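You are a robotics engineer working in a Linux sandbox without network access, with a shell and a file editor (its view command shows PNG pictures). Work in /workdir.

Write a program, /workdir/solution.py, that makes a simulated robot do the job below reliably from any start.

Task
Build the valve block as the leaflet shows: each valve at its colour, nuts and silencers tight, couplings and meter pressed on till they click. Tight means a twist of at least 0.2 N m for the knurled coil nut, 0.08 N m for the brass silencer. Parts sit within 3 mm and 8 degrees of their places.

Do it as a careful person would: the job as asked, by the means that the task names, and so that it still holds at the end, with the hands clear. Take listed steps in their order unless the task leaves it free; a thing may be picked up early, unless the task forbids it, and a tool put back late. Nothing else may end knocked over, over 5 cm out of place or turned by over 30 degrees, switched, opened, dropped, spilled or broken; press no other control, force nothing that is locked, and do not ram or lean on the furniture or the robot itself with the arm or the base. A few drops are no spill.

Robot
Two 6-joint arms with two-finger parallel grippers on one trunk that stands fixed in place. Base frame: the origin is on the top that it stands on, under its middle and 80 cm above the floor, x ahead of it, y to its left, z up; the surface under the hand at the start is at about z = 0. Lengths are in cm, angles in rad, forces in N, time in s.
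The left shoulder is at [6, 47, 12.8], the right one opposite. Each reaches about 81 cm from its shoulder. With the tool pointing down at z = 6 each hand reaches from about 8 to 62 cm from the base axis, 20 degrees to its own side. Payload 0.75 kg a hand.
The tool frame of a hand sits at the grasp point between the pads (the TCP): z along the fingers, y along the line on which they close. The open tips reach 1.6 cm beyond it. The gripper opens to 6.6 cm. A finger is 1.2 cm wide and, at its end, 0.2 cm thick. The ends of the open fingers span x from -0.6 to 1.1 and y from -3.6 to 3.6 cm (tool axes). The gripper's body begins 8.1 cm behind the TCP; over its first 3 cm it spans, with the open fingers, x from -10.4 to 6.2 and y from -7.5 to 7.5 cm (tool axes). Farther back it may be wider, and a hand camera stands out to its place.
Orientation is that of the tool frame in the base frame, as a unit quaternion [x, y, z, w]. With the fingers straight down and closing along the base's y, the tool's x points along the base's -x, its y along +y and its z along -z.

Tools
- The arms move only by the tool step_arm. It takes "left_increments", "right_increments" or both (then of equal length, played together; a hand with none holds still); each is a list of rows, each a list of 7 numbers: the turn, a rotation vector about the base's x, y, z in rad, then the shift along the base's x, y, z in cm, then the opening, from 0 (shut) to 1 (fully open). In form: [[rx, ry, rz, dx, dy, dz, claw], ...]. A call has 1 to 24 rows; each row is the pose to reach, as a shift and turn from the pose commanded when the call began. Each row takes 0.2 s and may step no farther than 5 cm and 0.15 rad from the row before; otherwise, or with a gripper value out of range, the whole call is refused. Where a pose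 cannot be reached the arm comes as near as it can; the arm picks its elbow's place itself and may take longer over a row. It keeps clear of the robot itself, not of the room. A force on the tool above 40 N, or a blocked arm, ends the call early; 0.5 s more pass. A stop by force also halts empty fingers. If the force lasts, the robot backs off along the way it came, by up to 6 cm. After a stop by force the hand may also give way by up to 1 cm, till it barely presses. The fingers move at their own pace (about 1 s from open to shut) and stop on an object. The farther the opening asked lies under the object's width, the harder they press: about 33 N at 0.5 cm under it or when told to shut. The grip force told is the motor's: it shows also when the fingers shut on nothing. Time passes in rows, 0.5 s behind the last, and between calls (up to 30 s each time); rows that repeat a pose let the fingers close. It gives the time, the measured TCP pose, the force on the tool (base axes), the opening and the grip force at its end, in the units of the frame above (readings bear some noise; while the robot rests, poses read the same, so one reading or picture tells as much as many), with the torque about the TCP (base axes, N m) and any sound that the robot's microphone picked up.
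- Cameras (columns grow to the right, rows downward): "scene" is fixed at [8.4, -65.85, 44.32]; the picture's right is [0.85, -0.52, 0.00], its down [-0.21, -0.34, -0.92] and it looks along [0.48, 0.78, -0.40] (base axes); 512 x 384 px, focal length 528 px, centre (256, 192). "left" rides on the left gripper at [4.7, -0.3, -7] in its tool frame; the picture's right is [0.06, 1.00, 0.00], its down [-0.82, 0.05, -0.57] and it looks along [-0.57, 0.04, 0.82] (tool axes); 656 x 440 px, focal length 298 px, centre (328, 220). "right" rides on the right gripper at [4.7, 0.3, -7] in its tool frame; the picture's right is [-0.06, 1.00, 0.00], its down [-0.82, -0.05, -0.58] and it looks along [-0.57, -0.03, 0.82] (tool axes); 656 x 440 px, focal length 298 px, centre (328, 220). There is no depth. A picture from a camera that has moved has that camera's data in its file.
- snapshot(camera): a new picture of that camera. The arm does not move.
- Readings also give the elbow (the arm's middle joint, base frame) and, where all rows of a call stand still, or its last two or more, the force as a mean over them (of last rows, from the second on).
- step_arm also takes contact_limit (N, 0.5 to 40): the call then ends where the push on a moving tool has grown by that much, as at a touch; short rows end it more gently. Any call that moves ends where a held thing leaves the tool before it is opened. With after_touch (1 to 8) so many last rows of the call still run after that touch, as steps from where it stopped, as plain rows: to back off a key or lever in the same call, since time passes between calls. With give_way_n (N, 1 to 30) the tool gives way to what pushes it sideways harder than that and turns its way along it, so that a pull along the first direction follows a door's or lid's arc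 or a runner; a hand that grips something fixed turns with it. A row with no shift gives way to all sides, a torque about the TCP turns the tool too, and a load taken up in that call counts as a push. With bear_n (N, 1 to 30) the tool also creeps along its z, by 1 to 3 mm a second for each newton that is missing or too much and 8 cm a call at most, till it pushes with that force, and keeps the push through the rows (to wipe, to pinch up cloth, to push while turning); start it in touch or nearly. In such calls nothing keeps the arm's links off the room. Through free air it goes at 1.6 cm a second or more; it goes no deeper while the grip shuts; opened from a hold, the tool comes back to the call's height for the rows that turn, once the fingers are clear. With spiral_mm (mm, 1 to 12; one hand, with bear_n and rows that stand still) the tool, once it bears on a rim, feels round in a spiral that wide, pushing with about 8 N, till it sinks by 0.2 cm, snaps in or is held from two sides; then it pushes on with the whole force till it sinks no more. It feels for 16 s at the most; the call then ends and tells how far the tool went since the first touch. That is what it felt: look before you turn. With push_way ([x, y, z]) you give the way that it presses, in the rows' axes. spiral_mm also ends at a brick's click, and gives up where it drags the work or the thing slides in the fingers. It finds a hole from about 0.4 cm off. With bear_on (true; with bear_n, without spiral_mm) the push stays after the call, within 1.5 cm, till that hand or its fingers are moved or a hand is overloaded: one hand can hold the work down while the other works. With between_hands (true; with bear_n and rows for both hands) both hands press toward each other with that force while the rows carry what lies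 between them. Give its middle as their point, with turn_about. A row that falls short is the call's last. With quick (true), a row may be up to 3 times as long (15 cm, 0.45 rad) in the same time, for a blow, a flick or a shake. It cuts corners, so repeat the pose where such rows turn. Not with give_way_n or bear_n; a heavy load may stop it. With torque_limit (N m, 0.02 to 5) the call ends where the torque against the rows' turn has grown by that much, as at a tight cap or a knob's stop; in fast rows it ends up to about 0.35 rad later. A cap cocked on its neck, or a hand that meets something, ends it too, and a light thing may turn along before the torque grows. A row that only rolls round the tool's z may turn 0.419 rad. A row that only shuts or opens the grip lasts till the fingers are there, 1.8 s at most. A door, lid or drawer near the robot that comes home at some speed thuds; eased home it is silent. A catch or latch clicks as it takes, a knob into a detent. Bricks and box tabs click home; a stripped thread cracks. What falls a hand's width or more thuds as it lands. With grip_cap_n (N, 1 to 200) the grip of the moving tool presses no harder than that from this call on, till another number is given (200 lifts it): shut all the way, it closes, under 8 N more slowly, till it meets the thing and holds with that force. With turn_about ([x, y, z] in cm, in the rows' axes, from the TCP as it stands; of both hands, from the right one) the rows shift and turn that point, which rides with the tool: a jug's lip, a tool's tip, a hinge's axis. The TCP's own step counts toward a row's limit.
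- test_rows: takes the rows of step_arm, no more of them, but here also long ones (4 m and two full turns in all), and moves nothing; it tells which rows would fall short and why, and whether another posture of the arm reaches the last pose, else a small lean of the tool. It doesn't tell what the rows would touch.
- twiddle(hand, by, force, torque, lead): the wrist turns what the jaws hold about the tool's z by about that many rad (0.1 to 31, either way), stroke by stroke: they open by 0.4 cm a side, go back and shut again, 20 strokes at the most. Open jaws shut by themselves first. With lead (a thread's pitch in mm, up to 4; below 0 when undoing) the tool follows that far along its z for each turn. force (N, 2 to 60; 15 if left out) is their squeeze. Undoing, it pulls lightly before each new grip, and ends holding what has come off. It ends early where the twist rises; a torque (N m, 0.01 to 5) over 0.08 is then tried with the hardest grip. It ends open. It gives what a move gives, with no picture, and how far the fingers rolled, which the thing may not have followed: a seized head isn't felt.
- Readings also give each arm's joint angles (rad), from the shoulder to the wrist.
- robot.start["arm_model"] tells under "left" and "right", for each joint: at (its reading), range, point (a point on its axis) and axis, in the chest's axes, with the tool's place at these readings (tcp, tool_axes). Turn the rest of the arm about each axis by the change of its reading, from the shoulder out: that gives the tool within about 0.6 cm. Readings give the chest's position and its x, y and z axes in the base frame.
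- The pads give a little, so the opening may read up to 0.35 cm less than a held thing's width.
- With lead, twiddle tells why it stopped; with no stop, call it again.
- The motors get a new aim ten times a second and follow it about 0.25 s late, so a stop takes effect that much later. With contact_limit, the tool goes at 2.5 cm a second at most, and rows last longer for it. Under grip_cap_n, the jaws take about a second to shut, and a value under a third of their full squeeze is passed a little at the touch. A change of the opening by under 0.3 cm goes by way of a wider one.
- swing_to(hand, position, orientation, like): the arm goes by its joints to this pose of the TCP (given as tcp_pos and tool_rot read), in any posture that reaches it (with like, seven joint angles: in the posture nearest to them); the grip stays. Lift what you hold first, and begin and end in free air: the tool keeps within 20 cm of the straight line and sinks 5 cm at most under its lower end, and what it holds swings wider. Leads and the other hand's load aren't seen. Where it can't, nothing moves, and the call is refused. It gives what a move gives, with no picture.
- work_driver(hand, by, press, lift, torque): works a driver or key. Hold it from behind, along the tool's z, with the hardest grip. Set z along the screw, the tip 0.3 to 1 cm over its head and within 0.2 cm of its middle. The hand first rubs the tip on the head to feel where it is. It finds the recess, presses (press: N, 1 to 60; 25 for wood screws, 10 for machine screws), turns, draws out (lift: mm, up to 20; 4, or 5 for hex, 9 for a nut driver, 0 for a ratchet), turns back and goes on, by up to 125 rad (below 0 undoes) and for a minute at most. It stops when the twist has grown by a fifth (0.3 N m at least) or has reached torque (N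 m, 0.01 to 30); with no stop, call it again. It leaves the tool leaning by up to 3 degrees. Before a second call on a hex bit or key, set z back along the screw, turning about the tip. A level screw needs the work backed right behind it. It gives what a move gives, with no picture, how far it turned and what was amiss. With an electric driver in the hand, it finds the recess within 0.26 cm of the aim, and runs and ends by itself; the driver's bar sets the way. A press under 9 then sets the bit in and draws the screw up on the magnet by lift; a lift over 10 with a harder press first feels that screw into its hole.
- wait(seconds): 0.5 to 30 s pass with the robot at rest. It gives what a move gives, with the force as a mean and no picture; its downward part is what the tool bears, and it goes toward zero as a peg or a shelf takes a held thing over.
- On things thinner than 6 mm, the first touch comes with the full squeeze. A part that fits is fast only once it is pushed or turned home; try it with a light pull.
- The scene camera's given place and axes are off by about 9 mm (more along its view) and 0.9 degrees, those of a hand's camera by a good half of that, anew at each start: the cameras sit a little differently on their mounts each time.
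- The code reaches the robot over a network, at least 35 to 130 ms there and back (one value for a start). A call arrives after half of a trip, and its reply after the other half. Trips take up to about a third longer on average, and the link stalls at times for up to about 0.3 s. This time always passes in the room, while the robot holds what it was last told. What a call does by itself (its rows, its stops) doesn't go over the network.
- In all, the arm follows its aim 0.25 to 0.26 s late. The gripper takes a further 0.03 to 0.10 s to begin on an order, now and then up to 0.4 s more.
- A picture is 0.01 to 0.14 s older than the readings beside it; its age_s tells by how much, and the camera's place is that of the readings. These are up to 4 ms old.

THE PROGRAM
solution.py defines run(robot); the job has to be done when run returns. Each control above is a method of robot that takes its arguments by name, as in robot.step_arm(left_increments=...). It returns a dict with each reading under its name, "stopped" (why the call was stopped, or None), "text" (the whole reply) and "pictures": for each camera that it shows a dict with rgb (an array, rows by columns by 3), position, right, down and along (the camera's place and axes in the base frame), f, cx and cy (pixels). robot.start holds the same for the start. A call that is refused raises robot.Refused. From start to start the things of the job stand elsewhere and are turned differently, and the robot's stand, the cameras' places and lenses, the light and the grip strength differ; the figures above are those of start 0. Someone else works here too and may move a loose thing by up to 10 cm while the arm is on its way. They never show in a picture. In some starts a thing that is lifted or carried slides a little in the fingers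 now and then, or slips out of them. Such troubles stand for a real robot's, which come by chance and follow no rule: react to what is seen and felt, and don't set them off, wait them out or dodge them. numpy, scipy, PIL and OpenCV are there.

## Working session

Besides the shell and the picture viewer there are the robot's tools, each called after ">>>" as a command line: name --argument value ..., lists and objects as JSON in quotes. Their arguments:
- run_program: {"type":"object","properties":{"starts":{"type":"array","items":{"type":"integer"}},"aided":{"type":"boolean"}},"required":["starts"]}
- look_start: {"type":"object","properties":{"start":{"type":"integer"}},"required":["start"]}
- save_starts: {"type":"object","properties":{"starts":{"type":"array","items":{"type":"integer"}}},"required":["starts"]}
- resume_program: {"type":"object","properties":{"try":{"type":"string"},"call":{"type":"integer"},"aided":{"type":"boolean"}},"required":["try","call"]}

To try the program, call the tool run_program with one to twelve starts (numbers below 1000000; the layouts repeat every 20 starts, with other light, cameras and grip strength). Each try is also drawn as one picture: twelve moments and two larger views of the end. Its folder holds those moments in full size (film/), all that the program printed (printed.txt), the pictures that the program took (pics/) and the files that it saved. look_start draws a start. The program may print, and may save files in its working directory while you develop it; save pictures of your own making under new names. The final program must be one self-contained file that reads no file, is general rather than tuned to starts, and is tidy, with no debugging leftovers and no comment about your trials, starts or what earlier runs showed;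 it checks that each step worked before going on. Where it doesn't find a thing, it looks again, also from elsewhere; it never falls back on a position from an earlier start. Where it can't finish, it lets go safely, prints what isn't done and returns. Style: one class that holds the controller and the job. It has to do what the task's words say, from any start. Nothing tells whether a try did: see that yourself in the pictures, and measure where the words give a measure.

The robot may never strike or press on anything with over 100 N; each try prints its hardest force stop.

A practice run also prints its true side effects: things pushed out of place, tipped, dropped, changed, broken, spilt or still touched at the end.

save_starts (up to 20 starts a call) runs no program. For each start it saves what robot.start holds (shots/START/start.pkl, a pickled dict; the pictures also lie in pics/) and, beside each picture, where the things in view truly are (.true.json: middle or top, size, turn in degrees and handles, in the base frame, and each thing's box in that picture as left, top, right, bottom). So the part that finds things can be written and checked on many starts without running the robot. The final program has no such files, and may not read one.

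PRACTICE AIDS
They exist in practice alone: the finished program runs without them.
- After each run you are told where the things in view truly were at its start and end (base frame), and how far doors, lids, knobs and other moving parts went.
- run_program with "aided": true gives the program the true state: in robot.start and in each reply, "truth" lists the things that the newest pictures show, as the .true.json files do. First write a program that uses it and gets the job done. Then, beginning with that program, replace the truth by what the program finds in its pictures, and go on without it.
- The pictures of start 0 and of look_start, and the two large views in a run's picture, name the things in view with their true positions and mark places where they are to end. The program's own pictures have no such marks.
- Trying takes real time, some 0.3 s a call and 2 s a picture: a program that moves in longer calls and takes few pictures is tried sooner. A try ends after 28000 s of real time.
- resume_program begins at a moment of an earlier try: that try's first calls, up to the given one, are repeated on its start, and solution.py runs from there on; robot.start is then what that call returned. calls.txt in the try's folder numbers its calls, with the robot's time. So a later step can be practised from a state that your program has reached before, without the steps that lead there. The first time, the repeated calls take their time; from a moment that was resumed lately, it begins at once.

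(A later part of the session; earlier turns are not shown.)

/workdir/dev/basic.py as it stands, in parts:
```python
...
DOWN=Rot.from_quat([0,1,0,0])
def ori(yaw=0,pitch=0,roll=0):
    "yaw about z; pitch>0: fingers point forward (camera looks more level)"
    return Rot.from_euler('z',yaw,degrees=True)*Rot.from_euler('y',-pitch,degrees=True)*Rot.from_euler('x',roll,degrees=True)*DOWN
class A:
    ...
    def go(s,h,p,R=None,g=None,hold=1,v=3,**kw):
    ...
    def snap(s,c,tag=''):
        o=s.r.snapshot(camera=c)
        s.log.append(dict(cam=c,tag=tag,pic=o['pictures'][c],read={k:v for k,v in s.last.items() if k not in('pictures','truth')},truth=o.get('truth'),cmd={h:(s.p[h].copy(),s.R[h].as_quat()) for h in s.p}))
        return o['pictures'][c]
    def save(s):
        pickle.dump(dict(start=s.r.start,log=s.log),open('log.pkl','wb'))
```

```bash
cd /workdir; cat $(ls -d runs/*/ | tail -1)printed.txt | grep -v '^right_'
```

```text
t: 5.5
left_tcp_pos: [34.97, 11.09, 16.77]
left_tool_rot: [-0.003, 1.0, 0.003, -0.002]
left_ft_force: [0.8, -0.4, 4.3]
left_moment: [0.14, 0.23, -0.02]
left_grip_width: 6.59
left_gripper_force: 0.1
left_joint angles: [0.892, 0.37, 0.0, 1.265, -0.002, 1.517, 0.895]
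left_elbow: [16.27, 34.2, 38.6]
chest position: [0.0, 0.0, 12.82]
chest axes: [[1.0, 0.0, 0.0], [0.0, 1.0, 0.0], [0.0, 0.0, 1.0]]
swing 5.5 cmd [0. 0. 0. 0. 0. 0.] read [-0.04  0.27  0.07 -0.15  0.23  0.19] tau [-0.15 -1.7  -1.2   0.01  0.1  -0.02]
wait 6.6 cmd [0. 0. 0. 0. 0. 0.] read [-0.04  0.27  0.07 -0.15  0.23  0.19] tau [ 0.53 -1.4  -1.07  0.31  0.03  0.01]
wait 9.2 cmd [0. 0. 0. 0. 0. 0.] read [-0.04  0.27  0.19 -0.15  0.11  0.19] tau [-0.11 -0.94 -0.51  0.05  0.24  0.02]
wait 17.8 cmd [0. 0. 0. 0. 0. 0.] read [ 0.08  0.39  0.3  -0.15  0.11  0.19] tau [-0.21 -0.78 -0.16 -0.04  0.35 -0.02]
(0, 1, 5) 18.8 cmd [0.15 0.6  0.   0.   0.   0.25] read [ 0.08  0.96  0.3  -0.03  0.23  0.3 ] tau [-0.21  0.39  1.81 -0.02  1.21 -0.02]
(0, 1, 5) 19.8 cmd [0.3 1.2 0.  0.  0.  0.5] read [ 0.14  1.47  0.3  -0.03  0.11  0.42] tau [-0.19 -0.43  0.75  0.04  0.91 -0.  ]
(0, 1, 5) 20.9 cmd [0.45 1.8  0.   0.   0.   0.75] read [ 0.37  2.39  0.19 -0.15  0.23  0.53] tau [-0.39  0.5   2.71 -0.16  1.83 -0.01]
(0, 1, 5) 21.9 cmd [0.6 2.4 0.  0.  0.  1. ] read [ 0.65  2.79  0.19 -0.15  0.23  1.11] tau [-0.36 -0.18  1.08 -0.08  1.01 -0.04]
   wait 24.5 cmd [0.6 2.4 0.  0.  0.  1. ] read [ 0.65  2.79  0.19 -0.15  0.23  1.11] tau [ 0.29  0.04  0.93  0.23  0.78 -0.04]
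(0, 1, 5) 25.5 cmd [0.45 1.8  0.   0.   0.   0.75] read [ 0.65  2.79  0.3  -0.15  0.11  1.11] tau [ 0.11  0.15 -0.1  -0.03 -0.33  0.  ]
(0, 1, 5) 26.5 cmd [0.3 1.2 0.  0.  0.  0.5] read [ 0.37  2.79  0.47 -0.03 -0.17  0.42] tau [ 0.18 -0.54 -3.68 -0.07 -2.54 -0.02]
(0, 1, 5) 27.6 cmd [0.15 0.6  0.   0.   0.   0.25] read [ 0.25  2.28  0.59 -0.03 -0.    0.19] tau [-0.02 -0.12 -3.09 -0.09 -2.33 -0.01]
(0, 1, 5) 28.7 cmd [0. 0. 0. 0. 0. 0.] read [-0.04  1.65  0.7  -0.03 -0.17  0.13] tau [ 0.36  0.53 -1.88  0.12 -1.63  0.  ]
(0, 1, 5) 29.7 cmd [-0.15 -0.6   0.    0.    0.   -0.25] read [-0.15  1.36  0.7  -0.03 -0.17  0.02] tau [-0.68  1.66 -0.03 -0.36 -1.05  0.02]
(0, 1, 5) 30.7 cmd [-0.3 -1.2  0.   0.   0.  -0.5] read [-0.15  0.56  0.7  -0.03 -0.   -0.5 ] tau [-0.19  0.8  -1.35 -0.03 -1.41  0.04]
(0, 1, 5) 31.7 cmd [-0.45 -1.8   0.    0.    0.   -0.75] read [-0.44 -0.13  0.7  -0.03  0.11 -0.67] tau [-0.22  0.81 -1.23 -0.19 -1.45 -0.01]
(0, 1, 5) 32.8 cmd [-0.6 -2.4  0.   0.   0.  -1. ] read [-0.44 -0.65  0.47 -0.03  0.11 -0.67] tau [ 0.14  0.55 -1.42  0.11 -1.27 -0.  ]
   wait 35.4 cmd [-0.6 -2.4  0.   0.   0.  -1. ] read [-0.44 -0.7   0.47 -0.03  0.11 -0.67] tau [-0.05  1.   -1.35  0.   -1.48  0.02]
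(0, 1, 5) 36.4 cmd [-0.45 -1.8   0.    0.    0.   -0.75] read [-0.44 -0.7   0.47 -0.03 -0.   -0.67] tau [-0.02  1.    0.88  0.06  0.02  0.01]
(0, 1, 5) 37.4 cmd [-0.3 -1.2  0.   0.   0.  -0.5] read [-0.44 -0.7   0.47 -0.03 -0.   -0.67] tau [ 0.02 -0.19  0.18 -0.05  0.35 -0.  ]
(0, 1, 5) 38.5 cmd [-0.15 -0.6   0.    0.    0.   -0.25] read [-0.15 -0.42  0.47 -0.03 -0.   -0.5 ] tau [-0.39 -0.36  0.91 -0.09  0.98 -0.01]
(0, 1, 5) 39.5 cmd [0. 0. 0. 0. 0. 0.] read [-0.04  0.27  0.47 -0.03 -0.    0.13] tau [ 0.03  0.09  1.69 -0.01  1.18 -0.01]
(2,) 40.5 cmd [0.  0.  0.6 0.  0.  0. ] read [-0.04  0.5   0.47 -0.03  0.23  0.13] tau [-0.46 -0.48  0.   -0.2   0.09 -0.02]
(2,) 41.5 cmd [0.  0.  1.2 0.  0.  0. ] read [-0.04  0.5   1.1  -0.03  0.23  0.13] tau [ 0.06 -0.55 -0.46  0.04 -0.22 -0.  ]
(2,) 42.5 cmd [0.  0.  1.8 0.  0.  0. ] read [-0.04  0.5   1.39 -0.03  0.28  0.13] tau [ 0.2  -0.91 -1.08  0.12 -0.56  0.01]
(2,) 43.5 cmd [0.  0.  2.4 0.  0.  0. ] read [-0.04  0.5   2.48 -0.03  0.11  0.13] tau [-0.09 -0.83 -1.13 -0.01 -0.29 -0.01]
   wait 46.2 cmd [0.  0.  2.4 0.  0.  0. ] read [-0.04  0.5   2.59 -0.03  0.11  0.13] tau [ 0.07 -0.65 -0.91  0.   -0.2  -0.02]
(2,) 47.2 cmd [0.  0.  1.8 0.  0.  0. ] read [-0.04  0.56  2.42 -0.03  0.11  0.13] tau [ 0.1   0.73  2.95 -0.    1.8   0.01]
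(2,) 48.2 cmd [0.  0.  1.2 0.  0.  0. ] read [-0.04  0.56  1.62 -0.03  0.23  0.13] tau [ 0.07  0.99  2.97  0.02  1.73 -0.02]
(2,) 49.2 cmd [0.  0.  0.6 0.  0.  0. ] read [-0.04  0.56  1.27 -0.03  0.23  0.13] tau [ 0.41  0.91  2.51  0.19  1.46 -0.02]
(2,) 50.2 cmd [0. 0. 0. 0. 0. 0.] read [-0.04  0.56  1.1   0.08 -0.    0.13] tau [ 0.2   0.97  2.24 -0.03  1.48 -0.02]
(2,) 51.3 cmd [ 0.   0.  -0.6  0.   0.   0. ] read [-0.04  0.67  0.19 -0.03 -0.    0.13] tau [-0.22  0.09  0.7  -0.1   0.71 -0.03]
(2,) 52.3 cmd [ 0.   0.  -1.2  0.   0.   0. ] read [-0.04  0.67 -0.33 -0.15 -0.12  0.13] tau [-0.5   0.86  1.95 -0.12  1.25 -0.02]
(2,) 53.3 cmd [ 0.   0.  -1.8  0.   0.   0. ] read [-0.04  0.67 -0.79 -0.03 -0.17  0.13] tau [ 0.18 -0.4   0.43 -0.06  0.75 -0.02]
(2,) 54.3 cmd [ 0.   0.  -2.4  0.   0.   0. ] read [-0.04  0.67 -1.53 -0.03 -0.12  0.13] tau [-0.29  1.43  2.79 -0.05  1.55  0.01]
   wait 57.0 cmd [ 0.   0.  -2.4  0.   0.   0. ] read [-0.04  0.67 -1.59 -0.03 -0.12  0.13] tau [-0.27  0.99  2.17 -0.04  1.25  0.02]
(2,) 58.0 cmd [ 0.   0.  -1.8  0.   0.   0. ] read [-0.04  0.67 -1.42 -0.03 -0.29  0.19] tau [-0.43 -0.9  -1.76 -0.32 -0.79 -0.04]
(2,) 59.0 cmd [ 0.   0.  -1.2  0.   0.   0. ] read [-0.04  0.67 -1.02  0.08  0.11  0.19] tau [ 0.3  -0.49  0.08  0.18  0.14 -0.03]
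(2,) 60.0 cmd [ 0.   0.  -0.6  0.   0.   0. ] read [-0.04  0.67 -0.1  -0.03 -0.12  0.19] tau [-0.18 -0.78 -1.75 -0.01 -0.86  0.01]
(2,) 61.0 cmd [0. 0. 0. 0. 0. 0.] read [-0.04  0.67  0.07 -0.03 -0.    0.19] tau [-0.16 -0.93 -1.72 -0.02 -0.94 -0.03]
(3, 4) 62.1 cmd [0.  0.  0.  0.3 0.3 0. ] read [-0.04  0.67  0.47  0.08 -0.    0.19] tau [ 0.25 -0.78 -1.84  0.06 -1.08  0.  ]
(3, 4) 63.1 cmd [0.  0.  0.  0.6 0.6 0. ] read [-0.04  0.67  0.47  0.14  0.28  0.19] tau [-0.01 -0.24 -0.15 -0.1  -0.16  0.  ]
(3, 4) 64.1 cmd [0.  0.  0.  0.9 0.9 0. ] read [-0.04  0.67  0.47  0.88  0.63  0.19] tau [ 0.27 -0.46 -0.54 -0.   -0.25 -0.06]
(3, 4) 65.1 cmd [0.  0.  0.  1.2 1.2 0. ] read [-0.04  0.67  0.47  0.94  0.91  0.19] tau [-0.2  -0.96 -1.68 -0.12 -0.96  0.02]
   wait 67.8 cmd [0.  0.  0.  1.2 1.2 0. ] read [-0.04  0.67  0.47  0.94  0.91  0.19] tau [ 0.11 -0.45 -1.19 -0.05 -0.81  0.  ]
(3, 4) 68.8 cmd [0.  0.  0.  0.9 0.9 0. ] read [-0.04  0.67  0.47  0.94  0.91  0.19] tau [ 0.05 -0.07  0.52 -0.11  0.31 -0.01]
(3, 4) 69.8 cmd [0.  0.  0.  0.6 0.6 0. ] read [0.08 0.67 0.47 0.54 0.91 0.19] tau [-0.25  0.27  1.18 -0.03  0.94 -0.04]
(3, 4) 70.8 cmd [0.  0.  0.  0.3 0.3 0. ] read [0.08 0.67 0.47 0.54 0.28 0.19] tau [ 0.25 -0.16  0.13  0.18  0.35 -0.06]
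(3, 4) 71.8 cmd [0. 0. 0. 0. 0. 0.] read [0.08 0.67 0.47 0.14 0.28 0.19] tau [ 0.16  0.51  1.93  0.15  1.42 -0.  ]
(3, 4) 72.8 cmd [ 0.   0.   0.  -0.3 -0.3  0. ] read [ 0.08  0.67  0.42 -0.2   0.28  0.19] tau [-0.47  0.54  2.66 -0.08  1.94  0.02]
(3, 4) 73.9 cmd [ 0.   0.   0.  -0.6 -0.6  0. ] read [ 0.08  0.67  0.42 -0.32 -0.69  0.19] tau [-0.02  0.3   0.89  0.14  0.43  0.04]
(3, 4) 74.9 cmd [ 0.   0.   0.  -0.9 -0.9  0. ] read [ 0.08  0.67  0.42 -0.72 -0.69  0.19] tau [ 0.08 -0.42 -0.06  0.13  0.34 -0.02]
(3, 4) 75.9 cmd [ 0.   0.   0.  -1.2 -1.2  0. ] read [ 0.08  0.67  0.42 -1.12 -0.92  0.19] tau [ 0.05 -0.58 -0.72  0.08 -0.12 -0.04]
   wait 78.5 cmd [ 0.   0.   0.  -1.2 -1.2  0. ] read [ 0.08  0.67  0.42 -1.12 -0.92  0.19] tau [-0.03 -0.6  -0.5   0.07  0.06  0.03]
(3, 4) 79.5 cmd [ 0.   0.   0.  -0.9 -0.9  0. ] read [ 0.08  0.67  0.42 -1.12 -0.92  0.19] tau [ 0.22 -0.75 -1.63  0.02 -0.77  0.01]
(3, 4) 80.6 cmd [ 0.   0.   0.  -0.6 -0.6  0. ] read [ 0.08  0.67  0.42 -0.55 -0.8   0.19] tau [ 0.27 -0.05  0.49  0.02  0.28  0.01]
(3, 4) 81.7 cmd [ 0.   0.   0.  -0.3 -0.3  0. ] read [ 0.08  0.67  0.42 -0.32 -0.4   0.19] tau [-0.05  0.34  1.28 -0.11  0.7   0.02]
(3, 4) 82.7 cmd [0. 0. 0. 0. 0. 0.] read [ 0.08  0.67  0.42 -0.2  -0.12  0.19] tau [ 0.17 -0.12 -0.06 -0.02 -0.16  0.02]
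```

```bash
cd /workdir; cat > solution.py <<'EOF'
import sys; sys.path.insert(0,'/workdir/dev')
from basic import *
from kin0 import *
def run(robot):
    a=A(robot); a.verbose=False
    g=np.array(sorted([t['centre'] for t in robot.start['truth'] if 'gasket' in t['name']],key=lambda c:c[1])[1])
    M=np.array([g[0]-12.1,g[1]-19.5,4.5]); print(M)
    for h,s in(('left',1),('right',-1)): a.go(h,[22,s*38,25],DOWN,v=4.5)
    for h,s in(('left',1),('right',-1)):
        for x,y,pi in((17,30,0),(29,30,0),(41,30,12),(38,13,15),(29,10,0),(17,9,0)):
            a.go(h,[x,s*y,23],ori(0,pi),v=4.5); a.snap(h,'survey')
        for yaw,pi,ro,dist in((0,0,0,24),(0,28,0,21),(50,0,0,22),(0,10,-25,26),(-55,0,0,21),(-90,30,0,28),(-135,0,0,22),(0,0,0,19)):
            R=ori(s*yaw,pi,s*ro); m=R.as_matrix(); ray=m@[-.2,0,.98]
            p=M+[-2,0,0]-ray*dist-m@[4.7,0,-7]; p[2]=max(p[2],16.5)
            w=p-m[:,2]*20-[6,s*47,12.8]; mx=np.sqrt(57.5**2-w[2]**2); d=np.hypot(*w[:2])
            if d>mx: p[:2]-=w[:2]*(1-mx/d)
            a.go(h,p,R,v=4.5,g=.4 if dist==19 else 1); a.snap(h,'calib')
        a.go(h,[22,s*38,25],DOWN,1,v=4.5)
    a.save()
EOF
```

```text
(no output)
```

>>> run_program --starts '[100,101,102,103,104,105,106,107,108,109,110,111]' --aided true

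```text
start 100: the program ran to its end; ended at 71 s after 60 calls; force stops 0; side effects: none; picture: runs/007_start100/film.png
truly, at the start (base frame, cm): valve gasket middle [47.1, 31.0, 3.3], turned -90.0 degrees; blue valve middle [33.6, 24.0, 3.6], turned -90.0 degrees; solenoid coil middle [25.2, 15.6, 3.6], turned -3.0 degrees; valve gasket middle [47.1, 24.5, 3.3], turned -90.0 degrees; yellow valve middle [46.2, 37.9, 2.7], turned 2.0 degrees; solenoid coil middle [55.5, 23.5, 2.7], turned 85.0 degrees; valve gasket middle [47.1, 18.0, 3.3], turned -90.0 degrees; red valve middle [31.2, 30.1, 3.6], turned -118.0 degrees; solenoid coil middle [56.4, 3.7, 2.7], turned 174.0 degrees; knurled coil nut middle [55.1, -3.0, 2.1], turned 32.0 degrees; outlet coupling middle [42.3, -1.2, 3.6], turned 26.0 degrees; knurled coil nut middle [52.2, -16.5, 2.1], turned -11.0 degrees; outlet coupling middle [43.3, -13.8, 3.6], turned -4.0 degrees; knurled coil nut middle [52.6, -21.2, 2.1], turned -89.0 degrees; outlet coupling middle [40.0, -22.1, 3.6], turned -90.0 degrees; brass silencer middle [33.5, -17.8, 3.8], turned 98.0 degrees
truly, at the end (base frame, cm): valve gasket middle [47.1, 31.0, 3.3], turned -90.0 degrees; blue valve middle [33.6, 24.0, 3.6], turned -90.0 degrees; solenoid coil middle [25.2, 15.6, 3.6], turned -3.0 degrees; valve gasket middle [47.1, 24.5, 3.3], turned -90.0 degrees; yellow valve middle [46.2, 37.9, 2.7], turned 2.0 degrees; solenoid coil middle [55.5, 23.5, 2.7], turned 85.0 degrees; valve gasket middle [47.1, 18.0, 3.3], turned -90.0 degrees; red valve middle [31.2, 30.1, 3.6], turned -118.0 degrees; solenoid coil middle [56.4, 3.7, 2.7], turned 174.0 degrees; knurled coil nut middle [55.1, -3.0, 2.1],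 turned 32.0 degrees; outlet coupling middle [42.3, -1.2, 3.6], turned 26.0 degrees; knurled coil nut middle [52.2, -16.5, 2.1], turned -11.0 degrees; outlet coupling middle [43.3, -13.8, 3.6], turned -4.0 degrees; knurled coil nut middle [52.6, -21.2, 2.1], turned -89.0 degrees; outlet coupling middle [40.0, -22.1, 3.6], turned -90.0 degrees; brass silencer middle [33.5, -17.8, 3.8], turned 98.0 degrees
[35.   5.   4.5]

start 101: the program ran to its end; ended at 71 s after 60 calls; force stops 0; side effects: none; picture: runs/007_start101/film.png
truly, at the start (base frame, cm): valve gasket middle [47.1, 26.0, 3.3], turned -90.0 degrees; blue valve middle [30.2, 20.0, 3.6], turned -13.0 degrees; solenoid coil middle [46.3, 31.9, 2.7], turned 71.0 degrees; valve gasket middle [47.1, 19.5, 3.3], turned -90.0 degrees; yellow valve middle [39.2, 29.0, 3.6], turned 69.0 degrees; solenoid coil middle [44.8, -12.6, 3.6], turned -20.0 degrees; valve gasket middle [47.1, 13.0, 3.3], turned -90.0 degrees; red valve middle [30.8, 26.8, 3.6], turned -73.0 degrees; solenoid coil middle [55.5, -2.3, 2.7], turned -121.0 degrees; knurled coil nut middle [52.4, -14.4, 2.1], turned 1.0 degrees; outlet coupling middle [37.0, -16.4, 3.6], turned 144.0 degrees; knurled coil nut middle [46.5, -20.5, 3.0], turned -90.0 degrees; outlet coupling middle [40.0, -22.3, 3.6], turned -90.0 degrees; knurled coil nut middle [53.1, -25.9, 2.1], turned 65.0 degrees; outlet coupling middle [42.7, -26.8, 3.6], turned -113.0 degrees; brass silencer middle [34.7, -20.7, 3.8], turned -59.0 degrees
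truly, at the end (base frame, cm): valve gasket middle [47.1, 26.0, 3.3], turned -90.0 degrees; blue valve middle [30.2, 20.0, 3.6], turned -13.0 degrees; solenoid coil middle [46.3, 31.9, 2.7], turned 71.0 degrees; valve gasket middle [47.1, 19.5, 3.3], turned -90.0 degrees; yellow valve middle [39.2, 29.0, 3.6], turned 69.0 degrees; solenoid coil middle [44.8, -12.6, 3.6], turned -20.0 degrees; valve gasket middle [47.1, 13.0, 3.3], turned -90.0 degrees; red valve middle [30.8, 26.8, 3.6], turned -73.0 degrees; solenoid coil middle [55.5, -2.3, 2.7], turned -121.0 degrees; knurled coil nut middle [52.4, -14.4, 2.1], turned 1.0 degrees; outlet coupling middle [37.0, -16.4, 3.6], turned 144.0 degrees; knurled coil nut middle [46.5, -20.5, 3.0], turned -90.0 degrees; outlet coupling middle [40.0, -22.3, 3.6], turned -90.0 degrees; knurled coil nut middle [53.1, -25.9, 2.1], turned 65.0 degrees; outlet coupling middle [42.7, -26.8, 3.6], turned -113.0 degrees; brass silencer middle [34.7, -20.7, 3.8], turned -59.0 degrees
[35.   0.   4.5]

start 102: the program ran to its end; ended at 67 s after 60 calls; force stops 0; side effects: none; picture: runs/007_start102/film.png
truly, at the start (base frame, cm): valve gasket middle [47.1, 21.0, 3.3], turned -90.0 degrees; blue valve middle [30.8, 15.3, 3.6], turned 176.0 degrees; solenoid coil middle [25.4, 4.8, 3.6], turned 180.0 degrees; valve gasket middle [47.1, 14.5, 3.3], turned -90.0 degrees; yellow valve middle [37.0, 25.9, 3.4], turned -161.0 degrees; solenoid coil middle [28.2, -29.2, 3.6], turned 53.0 degrees; valve gasket middle [47.1, 8.0, 3.3], turned -90.0 degrees; red valve middle [25.9, 17.2, 3.6], turned 178.0 degrees; solenoid coil middle [53.1, -14.7, 2.8], turned 92.0 degrees; knurled coil nut middle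 [44.3, -14.7, 3.0], turned -115.0 degrees; outlet coupling middle [40.0, -22.5, 3.6], turned -90.0 degrees; knurled coil nut middle [42.7, -26.4, 3.0], turned -35.0 degrees; outlet coupling middle [36.4, -24.4, 3.6], turned -160.0 degrees; knurled coil nut middle [44.5, -31.7, 3.0], turned -176.0 degrees; outlet coupling middle [35.7, -33.2, 3.6], turned -59.0 degrees; brass silencer middle [26.8, -24.0, 3.8], turned 127.0 degrees
truly, at the end (base frame, cm): valve gasket middle [47.1, 21.0, 3.3], turned -90.0 degrees; blue valve middle [30.8, 15.3, 3.6], turned 176.0 degrees; solenoid coil middle [25.4, 4.8, 3.6], turned 180.0 degrees; valve gasket middle [47.1, 14.5, 3.3], turned -90.0 degrees; yellow valve middle [37.0, 25.9, 3.4], turned -161.0 degrees; solenoid coil middle [28.2, -29.2, 3.6], turned 53.0 degrees; valve gasket middle [47.1, 8.0, 3.3], turned -90.0 degrees; red valve middle [25.9, 17.2, 3.6], turned 178.0 degrees; solenoid coil middle [53.1, -14.7, 2.8], turned 92.0 degrees; knurled coil nut middle [44.3, -14.7, 3.0], turned -115.0 degrees; outlet coupling middle [40.0, -22.5, 3.6], turned -90.0 degrees; knurled coil nut middle [42.7, -26.4, 3.0], turned -35.0 degrees; outlet coupling middle [36.4, -24.4, 3.6], turned -160.0 degrees; knurled coil nut middle [44.5, -31.7, 3.0], turned -176.0 degrees; outlet coupling middle [35.7, -33.2, 3.6], turned -59.0 degrees; brass silencer middle [26.8, -24.0, 3.8], turned 127.0 degrees
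[35.  -5.   4.5]

start 103: the program ran to its end; ended at 69 s after 60 calls; force stops 0; side effects: none; picture: runs/007_start103/film.png
truly, at the start (base frame, cm): valve gasket middle [47.1, 36.0, 3.3], turned -90.0 degrees; blue valve middle [33.6, 29.0, 3.6], turned -90.0 degrees; solenoid coil middle [53.5, -3.8, 2.7], turned 1.0 degrees; valve gasket middle [47.1, 29.5, 3.3], turned -90.0 degrees; yellow valve middle [41.5, 44.5, 2.7], turned -162.0 degrees; solenoid coil middle [53.3, 7.0, 2.7], turned -33.0 degrees; valve gasket middle [47.1, 23.0, 3.3], turned -90.0 degrees; red valve middle [34.0, 37.2, 3.6], turned -44.0 degrees; solenoid coil middle [53.2, 22.1, 2.7], turned -99.0 degrees; knurled coil nut middle [44.3, -2.8, 3.0], turned 16.0 degrees; outlet coupling middle [38.4, -7.2, 3.6], turned -63.0 degrees; knurled coil nut middle [43.8, -8.1, 3.0], turned -119.0 degrees; outlet coupling middle [39.1, -12.9, 3.6], turned -5.0 degrees; knurled coil nut middle [51.2, -15.3, 2.6], turned 117.0 degrees; outlet coupling middle [36.0, -16.6, 3.6], turned 44.0 degrees; brass silencer middle [29.2, -10.6, 3.8], turned 9.0 degrees
truly, at the end (base frame, cm): valve gasket middle [47.1, 36.0, 3.3], turned -90.0 degrees; blue valve middle [33.6, 29.0, 3.6], turned -90.0 degrees; solenoid coil middle [53.5, -3.8, 2.7], turned 1.0 degrees; valve gasket middle [47.1, 29.5, 3.3], turned -90.0 degrees; yellow valve middle [41.5, 44.5, 2.7], turned -162.0 degrees; solenoid coil middle [53.3, 7.0, 2.7], turned -33.0 degrees; valve gasket middle [47.1, 23.0, 3.3], turned -90.0 degrees; red valve middle [34.0, 37.2, 3.6], turned -44.0 degrees; solenoid coil middle [53.2, 22.1, 2.7], turned -99.0 degrees; knurled coil nut middle [44.3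, -2.8, 3.0], turned 16.0 degrees; outlet coupling middle [38.4, -7.2, 3.6], turned -63.0 degrees; knurled coil nut middle [43.8, -8.1, 3.0], turned -119.0 degrees; outlet coupling middle [39.1, -12.9, 3.6], turned -5.0 degrees; knurled coil nut middle [51.2, -15.3, 2.6], turned 117.0 degrees; outlet coupling middle [36.0, -16.6, 3.6], turned 44.0 degrees; brass silencer middle [29.2, -10.6, 3.8], turned 9.0 degrees
[35.  10.   4.5]

start 104: the program ran to its end; ended at 67 s after 60 calls; force stops 0; side effects: none; picture: runs/007_start104/film.png
truly, at the start (base frame, cm): valve gasket middle [47.1, 16.0, 3.3], turned -90.0 degrees; blue valve middle [31.7, 9.5, 3.6], turned -123.0 degrees; solenoid coil middle [55.4, -19.6, 2.7], turned -60.0 degrees; valve gasket middle [47.1, 9.5, 3.3], turned -90.0 degrees; yellow valve middle [41.0, 20.8, 3.4], turned -9.0 degrees; solenoid coil middle [54.2, 11.9, 2.7], turned -140.0 degrees; valve gasket middle [47.1, 3.0, 3.3], turned -90.0 degrees; red valve middle [25.1, 14.8, 3.6], turned 117.0 degrees; solenoid coil middle [52.7, -31.0, 2.7], turned -177.0 degrees; knurled coil nut middle [48.3, -24.8, 3.0], turned -177.0 degrees; outlet coupling middle [41.1, -25.9, 3.6], turned 87.0 degrees; knurled coil nut middle [46.5, -30.5, 3.0], turned -90.0 degrees; outlet coupling middle [38.1, -30.8, 3.6], turned -148.0 degrees; knurled coil nut middle [48.1, -38.0, 3.0], turned -172.0 degrees; outlet coupling middle [40.0, -37.1, 3.6], turned -90.0 degrees; brass silencer middle [26.8, -33.6, 3.8], turned 126.0 degrees
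truly, at the end (base frame, cm): valve gasket middle [47.1, 16.0, 3.3], turned -90.0 degrees; blue valve middle [31.7, 9.5, 3.6], turned -123.0 degrees; solenoid coil middle [55.4, -19.6, 2.7], turned -60.0 degrees; valve gasket middle [47.1, 9.5, 3.3], turned -90.0 degrees; yellow valve middle [41.0, 20.8, 3.4], turned -9.0 degrees; solenoid coil middle [54.2, 11.9, 2.7], turned -140.0 degrees; valve gasket middle [47.1, 3.0, 3.3], turned -90.0 degrees; red valve middle [25.1, 14.8, 3.6], turned 117.0 degrees; solenoid coil middle [52.7, -31.0, 2.7], turned -177.0 degrees; knurled coil nut middle [48.3, -24.8, 3.0], turned -177.0 degrees; outlet coupling middle [41.1, -25.9, 3.6], turned 87.0 degrees; knurled coil nut middle [46.5, -30.5, 3.0], turned -90.0 degrees; outlet coupling middle [38.1, -30.8, 3.6], turned -148.0 degrees; knurled coil nut middle [48.1, -38.0, 3.0], turned -172.0 degrees; outlet coupling middle [40.0, -37.1, 3.6], turned -90.0 degrees; brass silencer middle [26.8, -33.6, 3.8], turned 126.0 degrees
[ 35.  -10.    4.5]

start 105: the program ran to its end; ended at 67 s after 60 calls; force stops 0; side effects: none; picture: runs/007_start105/film.png
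truly, at the start (base frame, cm): valve gasket middle [42.1, 36.0, 3.3], turned -90.0 degrees; blue valve middle [24.3, 29.8, 3.6], turned 169.0 degrees; solenoid coil middle [50.0, 29.0, 2.7], turned 119.0 degrees; valve gasket middle [42.1, 29.5, 3.3], turned -90.0 degrees; yellow valve middle [39.1, 44.0, 2.7], turned -84.0 degrees; solenoid coil middle [49.0, -18.1, 2.7], turned 153.0 degrees; valve gasket middle [42.1, 23.0, 3.3], turned -90.0 degrees; red valve middle [32.9, 38.3, 3.6], turned 86.0 degrees; solenoid coil middle [50.9, 8.8, 2.7], turned -156.0 degrees; knurled coil nut middle [49.3, -3.2, 2.1], turned -77.0 degrees; outlet coupling middle [35.7, 2.0, 3.6], turned -54.0 degrees; knurled coil nut middle [44.7, -8.0, 3.0], turned -46.0 degrees; outlet coupling middle [36.9, -12.1, 3.6], turned 93.0 degrees; knurled coil nut middle [41.5, -16.5, 3.0], turned -90.0 degrees; outlet coupling middle [35.0, -17.1, 3.6], turned -90.0 degrees; brass silencer middle [25.4, -7.8, 3.8], turned -71.0 degrees
truly, at the end (base frame, cm): valve gasket middle [42.1, 36.0, 3.3], turned -90.0 degrees; blue valve middle [24.3, 29.8, 3.6], turned 169.0 degrees; solenoid coil middle [50.0, 29.0, 2.7], turned 119.0 degrees; valve gasket middle [42.1, 29.5, 3.3], turned -90.0 degrees; yellow valve middle [39.1, 44.0, 2.7], turned -84.0 degrees; solenoid coil middle [49.0, -18.1, 2.7], turned 153.0 degrees; valve gasket middle [42.1, 23.0, 3.3], turned -90.0 degrees; red valve middle [32.9, 38.3, 3.6], turned 86.0 degrees; solenoid coil middle [50.9, 8.8, 2.7], turned -156.0 degrees; knurled coil nut middle [49.3, -3.2, 2.1], turned -77.0 degrees; outlet coupling middle [35.7, 2.0, 3.6], turned -54.0 degrees; knurled coil nut middle [44.7, -8.0, 3.0], turned -46.0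 degrees; outlet coupling middle [36.9, -12.1, 3.6], turned 93.0 degrees; knurled coil nut middle [41.5, -16.5, 3.0], turned -90.0 degrees; outlet coupling middle [35.0, -17.1, 3.6], turned -90.0 degrees; brass silencer middle [25.4, -7.8, 3.8], turned -71.0 degrees
[30.  10.   4.5]

start 106: the program ran to its end; ended at 66 s after 60 calls; force stops 0; side effects: none; picture: runs/007_start106/film.png
truly, at the start (base frame, cm): valve gasket middle [47.1, 16.0, 3.3], turned -90.0 degrees; blue valve middle [32.2, 9.7, 3.6], turned -49.0 degrees; solenoid coil middle [49.0, -24.7, 3.6], turned -103.0 degrees; valve gasket middle [47.1, 9.5, 3.3], turned -90.0 degrees; yellow valve middle [43.6, 21.6, 3.2], turned -27.0 degrees; solenoid coil middle [54.7, 8.3, 2.7], turned 80.0 degrees; valve gasket middle [47.1, 3.0, 3.3], turned -90.0 degrees; red valve middle [34.2, 19.3, 3.6], turned 88.0 degrees; solenoid coil middle [25.8, -38.8, 3.6], turned -150.0 degrees; knurled coil nut middle [54.8, -22.8, 2.1], turned 136.0 degrees; outlet coupling middle [42.8, -22.5, 3.6], turned 69.0 degrees; knurled coil nut middle [51.7, -33.0, 2.3], turned -5.0 degrees; outlet coupling middle [37.5, -28.0, 3.6], turned -60.0 degrees; knurled coil nut middle [52.2, -38.7, 2.1], turned -81.0 degrees; outlet coupling middle [40.0, -37.1, 3.6], turned -90.0 degrees; brass silencer middle [32.5, -29.5, 3.8], turned -90.0 degrees
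truly, at the end (base frame, cm): valve gasket middle [47.1, 16.0, 3.3], turned -90.0 degrees; blue valve middle [32.2, 9.7, 3.6], turned -49.0 degrees; solenoid coil middle [49.0, -24.7, 3.6], turned -103.0 degrees; valve gasket middle [47.1, 9.5, 3.3], turned -90.0 degrees; yellow valve middle [43.6, 21.6, 3.2], turned -27.0 degrees; solenoid coil middle [54.7, 8.3, 2.7], turned 80.0 degrees; valve gasket middle [47.1, 3.0, 3.3], turned -90.0 degrees; red valve middle [34.2, 19.3, 3.6], turned 88.0 degrees; solenoid coil middle [25.8, -38.8, 3.6], turned -150.0 degrees; knurled coil nut middle [54.8, -22.8, 2.1], turned 136.0 degrees; outlet coupling middle [42.8, -22.5, 3.6], turned 69.0 degrees; knurled coil nut middle [51.7, -33.0, 2.3], turned -5.0 degrees; outlet coupling middle [37.5, -28.0, 3.6], turned -60.0 degrees; knurled coil nut middle [52.2, -38.7, 2.1], turned -81.0 degrees; outlet coupling middle [40.0, -37.1, 3.6], turned -90.0 degrees; brass silencer middle [32.5, -29.5, 3.8], turned -90.0 degrees
[ 35.  -10.    4.5]

start 107: the program ran to its end; ended at 67 s after 60 calls; force stops 0; side effects: none; picture: runs/007_start107/film.png
truly, at the start (base frame, cm): valve gasket middle [47.1, 21.0, 3.3], turned -90.0 degrees; blue valve middle [26.2, 12.4, 3.6], turned 173.0 degrees; solenoid coil middle [42.2, -3.9, 3.6], turned -27.0 degrees; valve gasket middle [47.1, 14.5, 3.3], turned -90.0 degrees; yellow valve middle [38.5, 26.3, 3.2], turned -99.0 degrees; solenoid coil middle [56.1, 12.8, 2.7], turned 37.0 degrees; valve gasket middle [47.1, 8.0, 3.3], turned -90.0 degrees; red valve middle [30.6, 22.2, 3.6], turned 2.0 degrees; solenoid coil middle [40.0, -25.1, 3.6], turned -33.0 degrees; knurled coil nut middle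 [49.2, -21.2, 3.0], turned -131.0 degrees; outlet coupling middle [41.7, -18.6, 3.6], turned 31.0 degrees; knurled coil nut middle [54.2, -26.1, 2.1], turned -132.0 degrees; outlet coupling middle [44.4, -24.4, 3.6], turned -155.0 degrees; knurled coil nut middle [48.2, -33.9, 3.0], turned -59.0 degrees; outlet coupling middle [37.4, -33.3, 3.6], turned -84.0 degrees; brass silencer middle [30.0, -23.6, 3.8], turned 147.0 degrees
truly, at the end (base frame, cm): valve gasket middle [47.1, 21.0, 3.3], turned -90.0 degrees; blue valve middle [26.2, 12.4, 3.6], turned 173.0 degrees; solenoid coil middle [42.2, -3.9, 3.6], turned -27.0 degrees; valve gasket middle [47.1, 14.5, 3.3], turned -90.0 degrees; yellow valve middle [38.5, 26.3, 3.2], turned -99.0 degrees; solenoid coil middle [56.1, 12.8, 2.7], turned 37.0 degrees; valve gasket middle [47.1, 8.0, 3.3], turned -90.0 degrees; red valve middle [30.6, 22.2, 3.6], turned 2.0 degrees; solenoid coil middle [40.0, -25.1, 3.6], turned -33.0 degrees; knurled coil nut middle [49.2, -21.2, 3.0], turned -131.0 degrees; outlet coupling middle [41.7, -18.6, 3.6], turned 31.0 degrees; knurled coil nut middle [54.2, -26.1, 2.1], turned -132.0 degrees; outlet coupling middle [44.4, -24.4, 3.6], turned -155.0 degrees; knurled coil nut middle [48.2, -33.9, 3.0], turned -59.0 degrees; outlet coupling middle [37.4, -33.3, 3.6], turned -84.0 degrees; brass silencer middle [30.0, -23.6, 3.8], turned 147.0 degrees
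[35.  -5.   4.5]

start 108: the program ran to its end; ended at 68 s after 60 calls; force stops 0; side effects: none; picture: runs/007_start108/film.png
truly, at the start (base frame, cm): valve gasket middle [42.1, 31.0, 3.3], turned -90.0 degrees; blue valve middle [25.8, 23.7, 3.6], turned -62.0 degrees; solenoid coil middle [34.2, 29.4, 3.6], turned 144.0 degrees; valve gasket middle [42.1, 24.5, 3.3], turned -90.0 degrees; yellow valve middle [36.3, 36.8, 3.1], turned 85.0 degrees; solenoid coil middle [22.1, -19.6, 3.6], turned -90.0 degrees; valve gasket middle [42.1, 18.0, 3.3], turned -90.0 degrees; red valve middle [27.6, 30.5, 3.6], turned -90.0 degrees; solenoid coil middle [36.0, -6.5, 3.6], turned -6.0 degrees; knurled coil nut middle [49.2, -4.0, 2.1], turned -140.0 degrees; outlet coupling middle [36.6, -2.2, 3.6], turned 35.0 degrees; knurled coil nut middle [47.5, -16.4, 2.1], turned 179.0 degrees; outlet coupling middle [38.0, -17.5, 3.6], turned -168.0 degrees; knurled coil nut middle [46.5, -22.8, 2.3], turned -116.0 degrees; outlet coupling middle [34.1, -23.0, 3.6], turned -41.0 degrees; brass silencer middle [28.6, -11.5, 3.8], turned 151.0 degrees
truly, at the end (base frame, cm): valve gasket middle [42.1, 31.0, 3.3], turned -90.0 degrees; blue valve middle [25.8, 23.7, 3.6], turned -62.0 degrees; solenoid coil middle [34.2, 29.4, 3.6], turned 144.0 degrees; valve gasket middle [42.1, 24.5, 3.3], turned -90.0 degrees; yellow valve middle [36.3, 36.8, 3.1], turned 85.0 degrees; solenoid coil middle [22.1, -19.6, 3.6], turned -90.0 degrees; valve gasket middle [42.1, 18.0, 3.3], turned -90.0 degrees; red valve middle [27.6, 30.5, 3.6], turned -90.0 degrees; solenoid coil middle [36.0, -6.5, 3.6], turned -6.0 degrees; knurled coil nut middle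 [49.2, -4.0, 2.1], turned -140.0 degrees; outlet coupling middle [36.6, -2.2, 3.6], turned 35.0 degrees; knurled coil nut middle [47.5, -16.4, 2.1], turned 179.0 degrees; outlet coupling middle [38.0, -17.5, 3.6], turned -168.0 degrees; knurled coil nut middle [46.5, -22.8, 2.3], turned -116.0 degrees; outlet coupling middle [34.1, -23.0, 3.6], turned -41.0 degrees; brass silencer middle [28.6, -11.5, 3.8], turned 151.0 degrees
[30.   5.   4.5]

start 109: the program ran to its end; ended at 68 s after 60 calls; force stops 0; side effects: none; picture: runs/007_start109/film.png
truly, at the start (base frame, cm): valve gasket middle [42.1, 26.0, 3.3], turned -90.0 degrees; blue valve middle [29.2, 22.4, 3.6], turned 127.0 degrees; solenoid coil middle [51.8, -3.9, 2.7], turned 2.0 degrees; valve gasket middle [42.1, 19.5, 3.3], turned -90.0 degrees; yellow valve middle [36.1, 32.8, 2.7], turned -155.0 degrees; solenoid coil middle [45.2, 2.0, 3.6], turned 57.0 degrees; valve gasket middle [42.1, 13.0, 3.3], turned -90.0 degrees; red valve middle [20.7, 27.9, 3.6], turned -161.0 degrees; solenoid coil middle [50.9, -26.2, 2.7], turned -126.0 degrees; knurled coil nut middle [43.2, -17.4, 3.0], turned -58.0 degrees; outlet coupling middle [38.1, -11.5, 3.6], turned -57.0 degrees; knurled coil nut middle [43.9, -22.3, 3.0], turned 159.0 degrees; outlet coupling middle [31.2, -20.6, 3.6], turned 120.0 degrees; knurled coil nut middle [39.6, -27.9, 3.0], turned 90.0 degrees; outlet coupling middle [35.0, -27.1, 3.6], turned -90.0 degrees; brass silencer middle [24.2, -22.2, 3.8], turned -109.0 degrees
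truly, at the end (base frame, cm): valve gasket middle [42.1, 26.0, 3.3], turned -90.0 degrees; blue valve middle [29.2, 22.4, 3.6], turned 127.0 degrees; solenoid coil middle [51.8, -3.9, 2.7], turned 2.0 degrees; valve gasket middle [42.1, 19.5, 3.3], turned -90.0 degrees; yellow valve middle [36.1, 32.8, 2.7], turned -155.0 degrees; solenoid coil middle [45.2, 2.0, 3.6], turned 57.0 degrees; valve gasket middle [42.1, 13.0, 3.3], turned -90.0 degrees; red valve middle [20.7, 27.9, 3.6], turned -161.0 degrees; solenoid coil middle [50.9, -26.2, 2.7], turned -126.0 degrees; knurled coil nut middle [43.2, -17.4, 3.0], turned -58.0 degrees; outlet coupling middle [38.1, -11.5, 3.6], turned -57.0 degrees; knurled coil nut middle [43.9, -22.3, 3.0], turned 159.0 degrees; outlet coupling middle [31.2, -20.6, 3.6], turned 120.0 degrees; knurled coil nut middle [39.6, -27.9, 3.0], turned 90.0 degrees; outlet coupling middle [35.0, -27.1, 3.6], turned -90.0 degrees; brass silencer middle [24.2, -22.2, 3.8], turned -109.0 degrees
[30.   0.   4.5]

start 110: the program ran to its end; ended at 69 s after 60 calls; force stops 0; side effects: none; picture: runs/007_start110/film.png
truly, at the start (base frame, cm): valve gasket middle [47.1, 16.0, 3.3], turned -90.0 degrees; blue valve middle [27.9, 8.5, 3.6], turned 160.0 degrees; solenoid coil middle [52.1, -2.5, 2.7], turned -149.0 degrees; valve gasket middle [47.1, 9.5, 3.3], turned -90.0 degrees; yellow valve middle [37.9, 22.8, 2.7], turned 28.0 degrees; solenoid coil middle [55.1, -28.1, 2.7], turned -93.0 degrees; valve gasket middle [47.1, 3.0, 3.3], turned -90.0 degrees; red valve middle [29.9, 17.2, 3.6], turned -146.0 degrees; solenoid coil middle [25.5, -0.4, 3.6], turned -107.0 degrees; knurled coil nut middle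 [52.4, -16.2, 2.7], turned -95.0 degrees; outlet coupling middle [41.8, -21.6, 3.6], turned 38.0 degrees; knurled coil nut middle [52.0, -23.7, 2.7], turned 94.0 degrees; outlet coupling middle [42.0, -32.5, 3.6], turned -14.0 degrees; knurled coil nut middle [54.1, -35.4, 2.1], turned 149.0 degrees; outlet coupling middle [40.0, -37.1, 3.6], turned -90.0 degrees; brass silencer middle [36.1, -30.7, 3.8], turned -30.0 degrees
truly, at the end (base frame, cm): valve gasket middle [47.1, 16.0, 3.3], turned -90.0 degrees; blue valve middle [27.9, 8.5, 3.6], turned 160.0 degrees; solenoid coil middle [52.1, -2.5, 2.7], turned -149.0 degrees; valve gasket middle [47.1, 9.5, 3.3], turned -90.0 degrees; yellow valve middle [37.9, 22.8, 2.7], turned 28.0 degrees; solenoid coil middle [55.1, -28.1, 2.7], turned -93.0 degrees; valve gasket middle [47.1, 3.0, 3.3], turned -90.0 degrees; red valve middle [29.9, 17.2, 3.6], turned -146.0 degrees; solenoid coil middle [25.5, -0.4, 3.6], turned -107.0 degrees; knurled coil nut middle [52.4, -16.2, 2.7], turned -95.0 degrees; outlet coupling middle [41.8, -21.6, 3.6], turned 38.0 degrees; knurled coil nut middle [52.0, -23.7, 2.7], turned 94.0 degrees; outlet coupling middle [42.0, -32.5, 3.6], turned -14.0 degrees; knurled coil nut middle [54.1, -35.4, 2.1], turned 149.0 degrees; outlet coupling middle [40.0, -37.1, 3.6], turned -90.0 degrees; brass silencer middle [36.1, -30.7, 3.8], turned -30.0 degrees
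[ 35.  -10.    4.5]

start 111: the program ran to its end; ended at 69 s after 60 calls; force stops 0; side effects: none; picture: runs/007_start111/film.png
truly, at the start (base frame, cm): valve gasket middle [37.1, 21.0, 3.3], turned -90.0 degrees; blue valve middle [23.6, 14.0, 3.6], turned -90.0 degrees; solenoid coil middle [16.2, 13.1, 3.6], turned -125.0 degrees; valve gasket middle [37.1, 14.5, 3.3], turned -90.0 degrees; yellow valve middle [25.7, 23.4, 3.6], turned 175.0 degrees; solenoid coil middle [41.9, -5.3, 3.2], turned -67.0 degrees; valve gasket middle [37.1, 8.0, 3.3], turned -90.0 degrees; red valve middle [17.2, 18.3, 3.6], turned 98.0 degrees; solenoid coil middle [43.5, -13.4, 2.7], turned -62.0 degrees; knurled coil nut middle [44.0, -22.8, 2.1], turned -48.0 degrees; outlet coupling middle [26.0, -24.7, 3.6], turned -104.0 degrees; knurled coil nut middle [36.5, -25.5, 3.0], turned -90.0 degrees; outlet coupling middle [30.0, -27.3, 3.6], turned -90.0 degrees; knurled coil nut middle [38.5, -30.3, 3.0], turned 28.0 degrees; outlet coupling middle [27.4, -33.7, 3.6], turned -22.0 degrees; brass silencer middle [22.5, -24.5, 3.8], turned -90.0 degrees
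truly, at the end (base frame, cm): blue valve middle [23.6, 14.0, 3.6], turned -90.0 degrees; solenoid coil middle [16.2, 13.1, 3.6], turned -125.0 degrees; valve gasket middle [37.1, 14.5, 3.3], turned -90.0 degrees; yellow valve middle [25.7, 23.4, 3.6], turned 175.0 degrees; solenoid coil middle [41.9, -5.3, 3.2], turned -67.0 degrees; valve gasket middle [37.1, 8.0, 3.3], turned -90.0 degrees; red valve middle [17.2, 18.3, 3.6], turned 98.0 degrees; solenoid coil middle [43.5, -13.4, 2.7], turned -62.0 degrees; knurled coil nut middle [44.0, -22.8, 2.1], turned -48.0 degrees; outlet coupling middle [26.0, -24.7, 3.6], turned -104.0 degrees; knurled coil nut middle [36.5, -25.5, 3.0], turned -90.0 degrees; outlet coupling middle [30.0, -27.3, 3.6], turned -90.0 degrees; knurled coil nut middle [38.5, -30.3, 3.0], turned 28.0 degrees; outlet coupling middle [27.4, -33.7, 3.6], turned -22.0 degrees; brass silencer middle [22.5, -24.5, 3.8], turned -90.0 degrees; brass silencer middle [17.9, -27.6, 3.8], turned 26.0 degrees
[25.  -5.   4.5]
```

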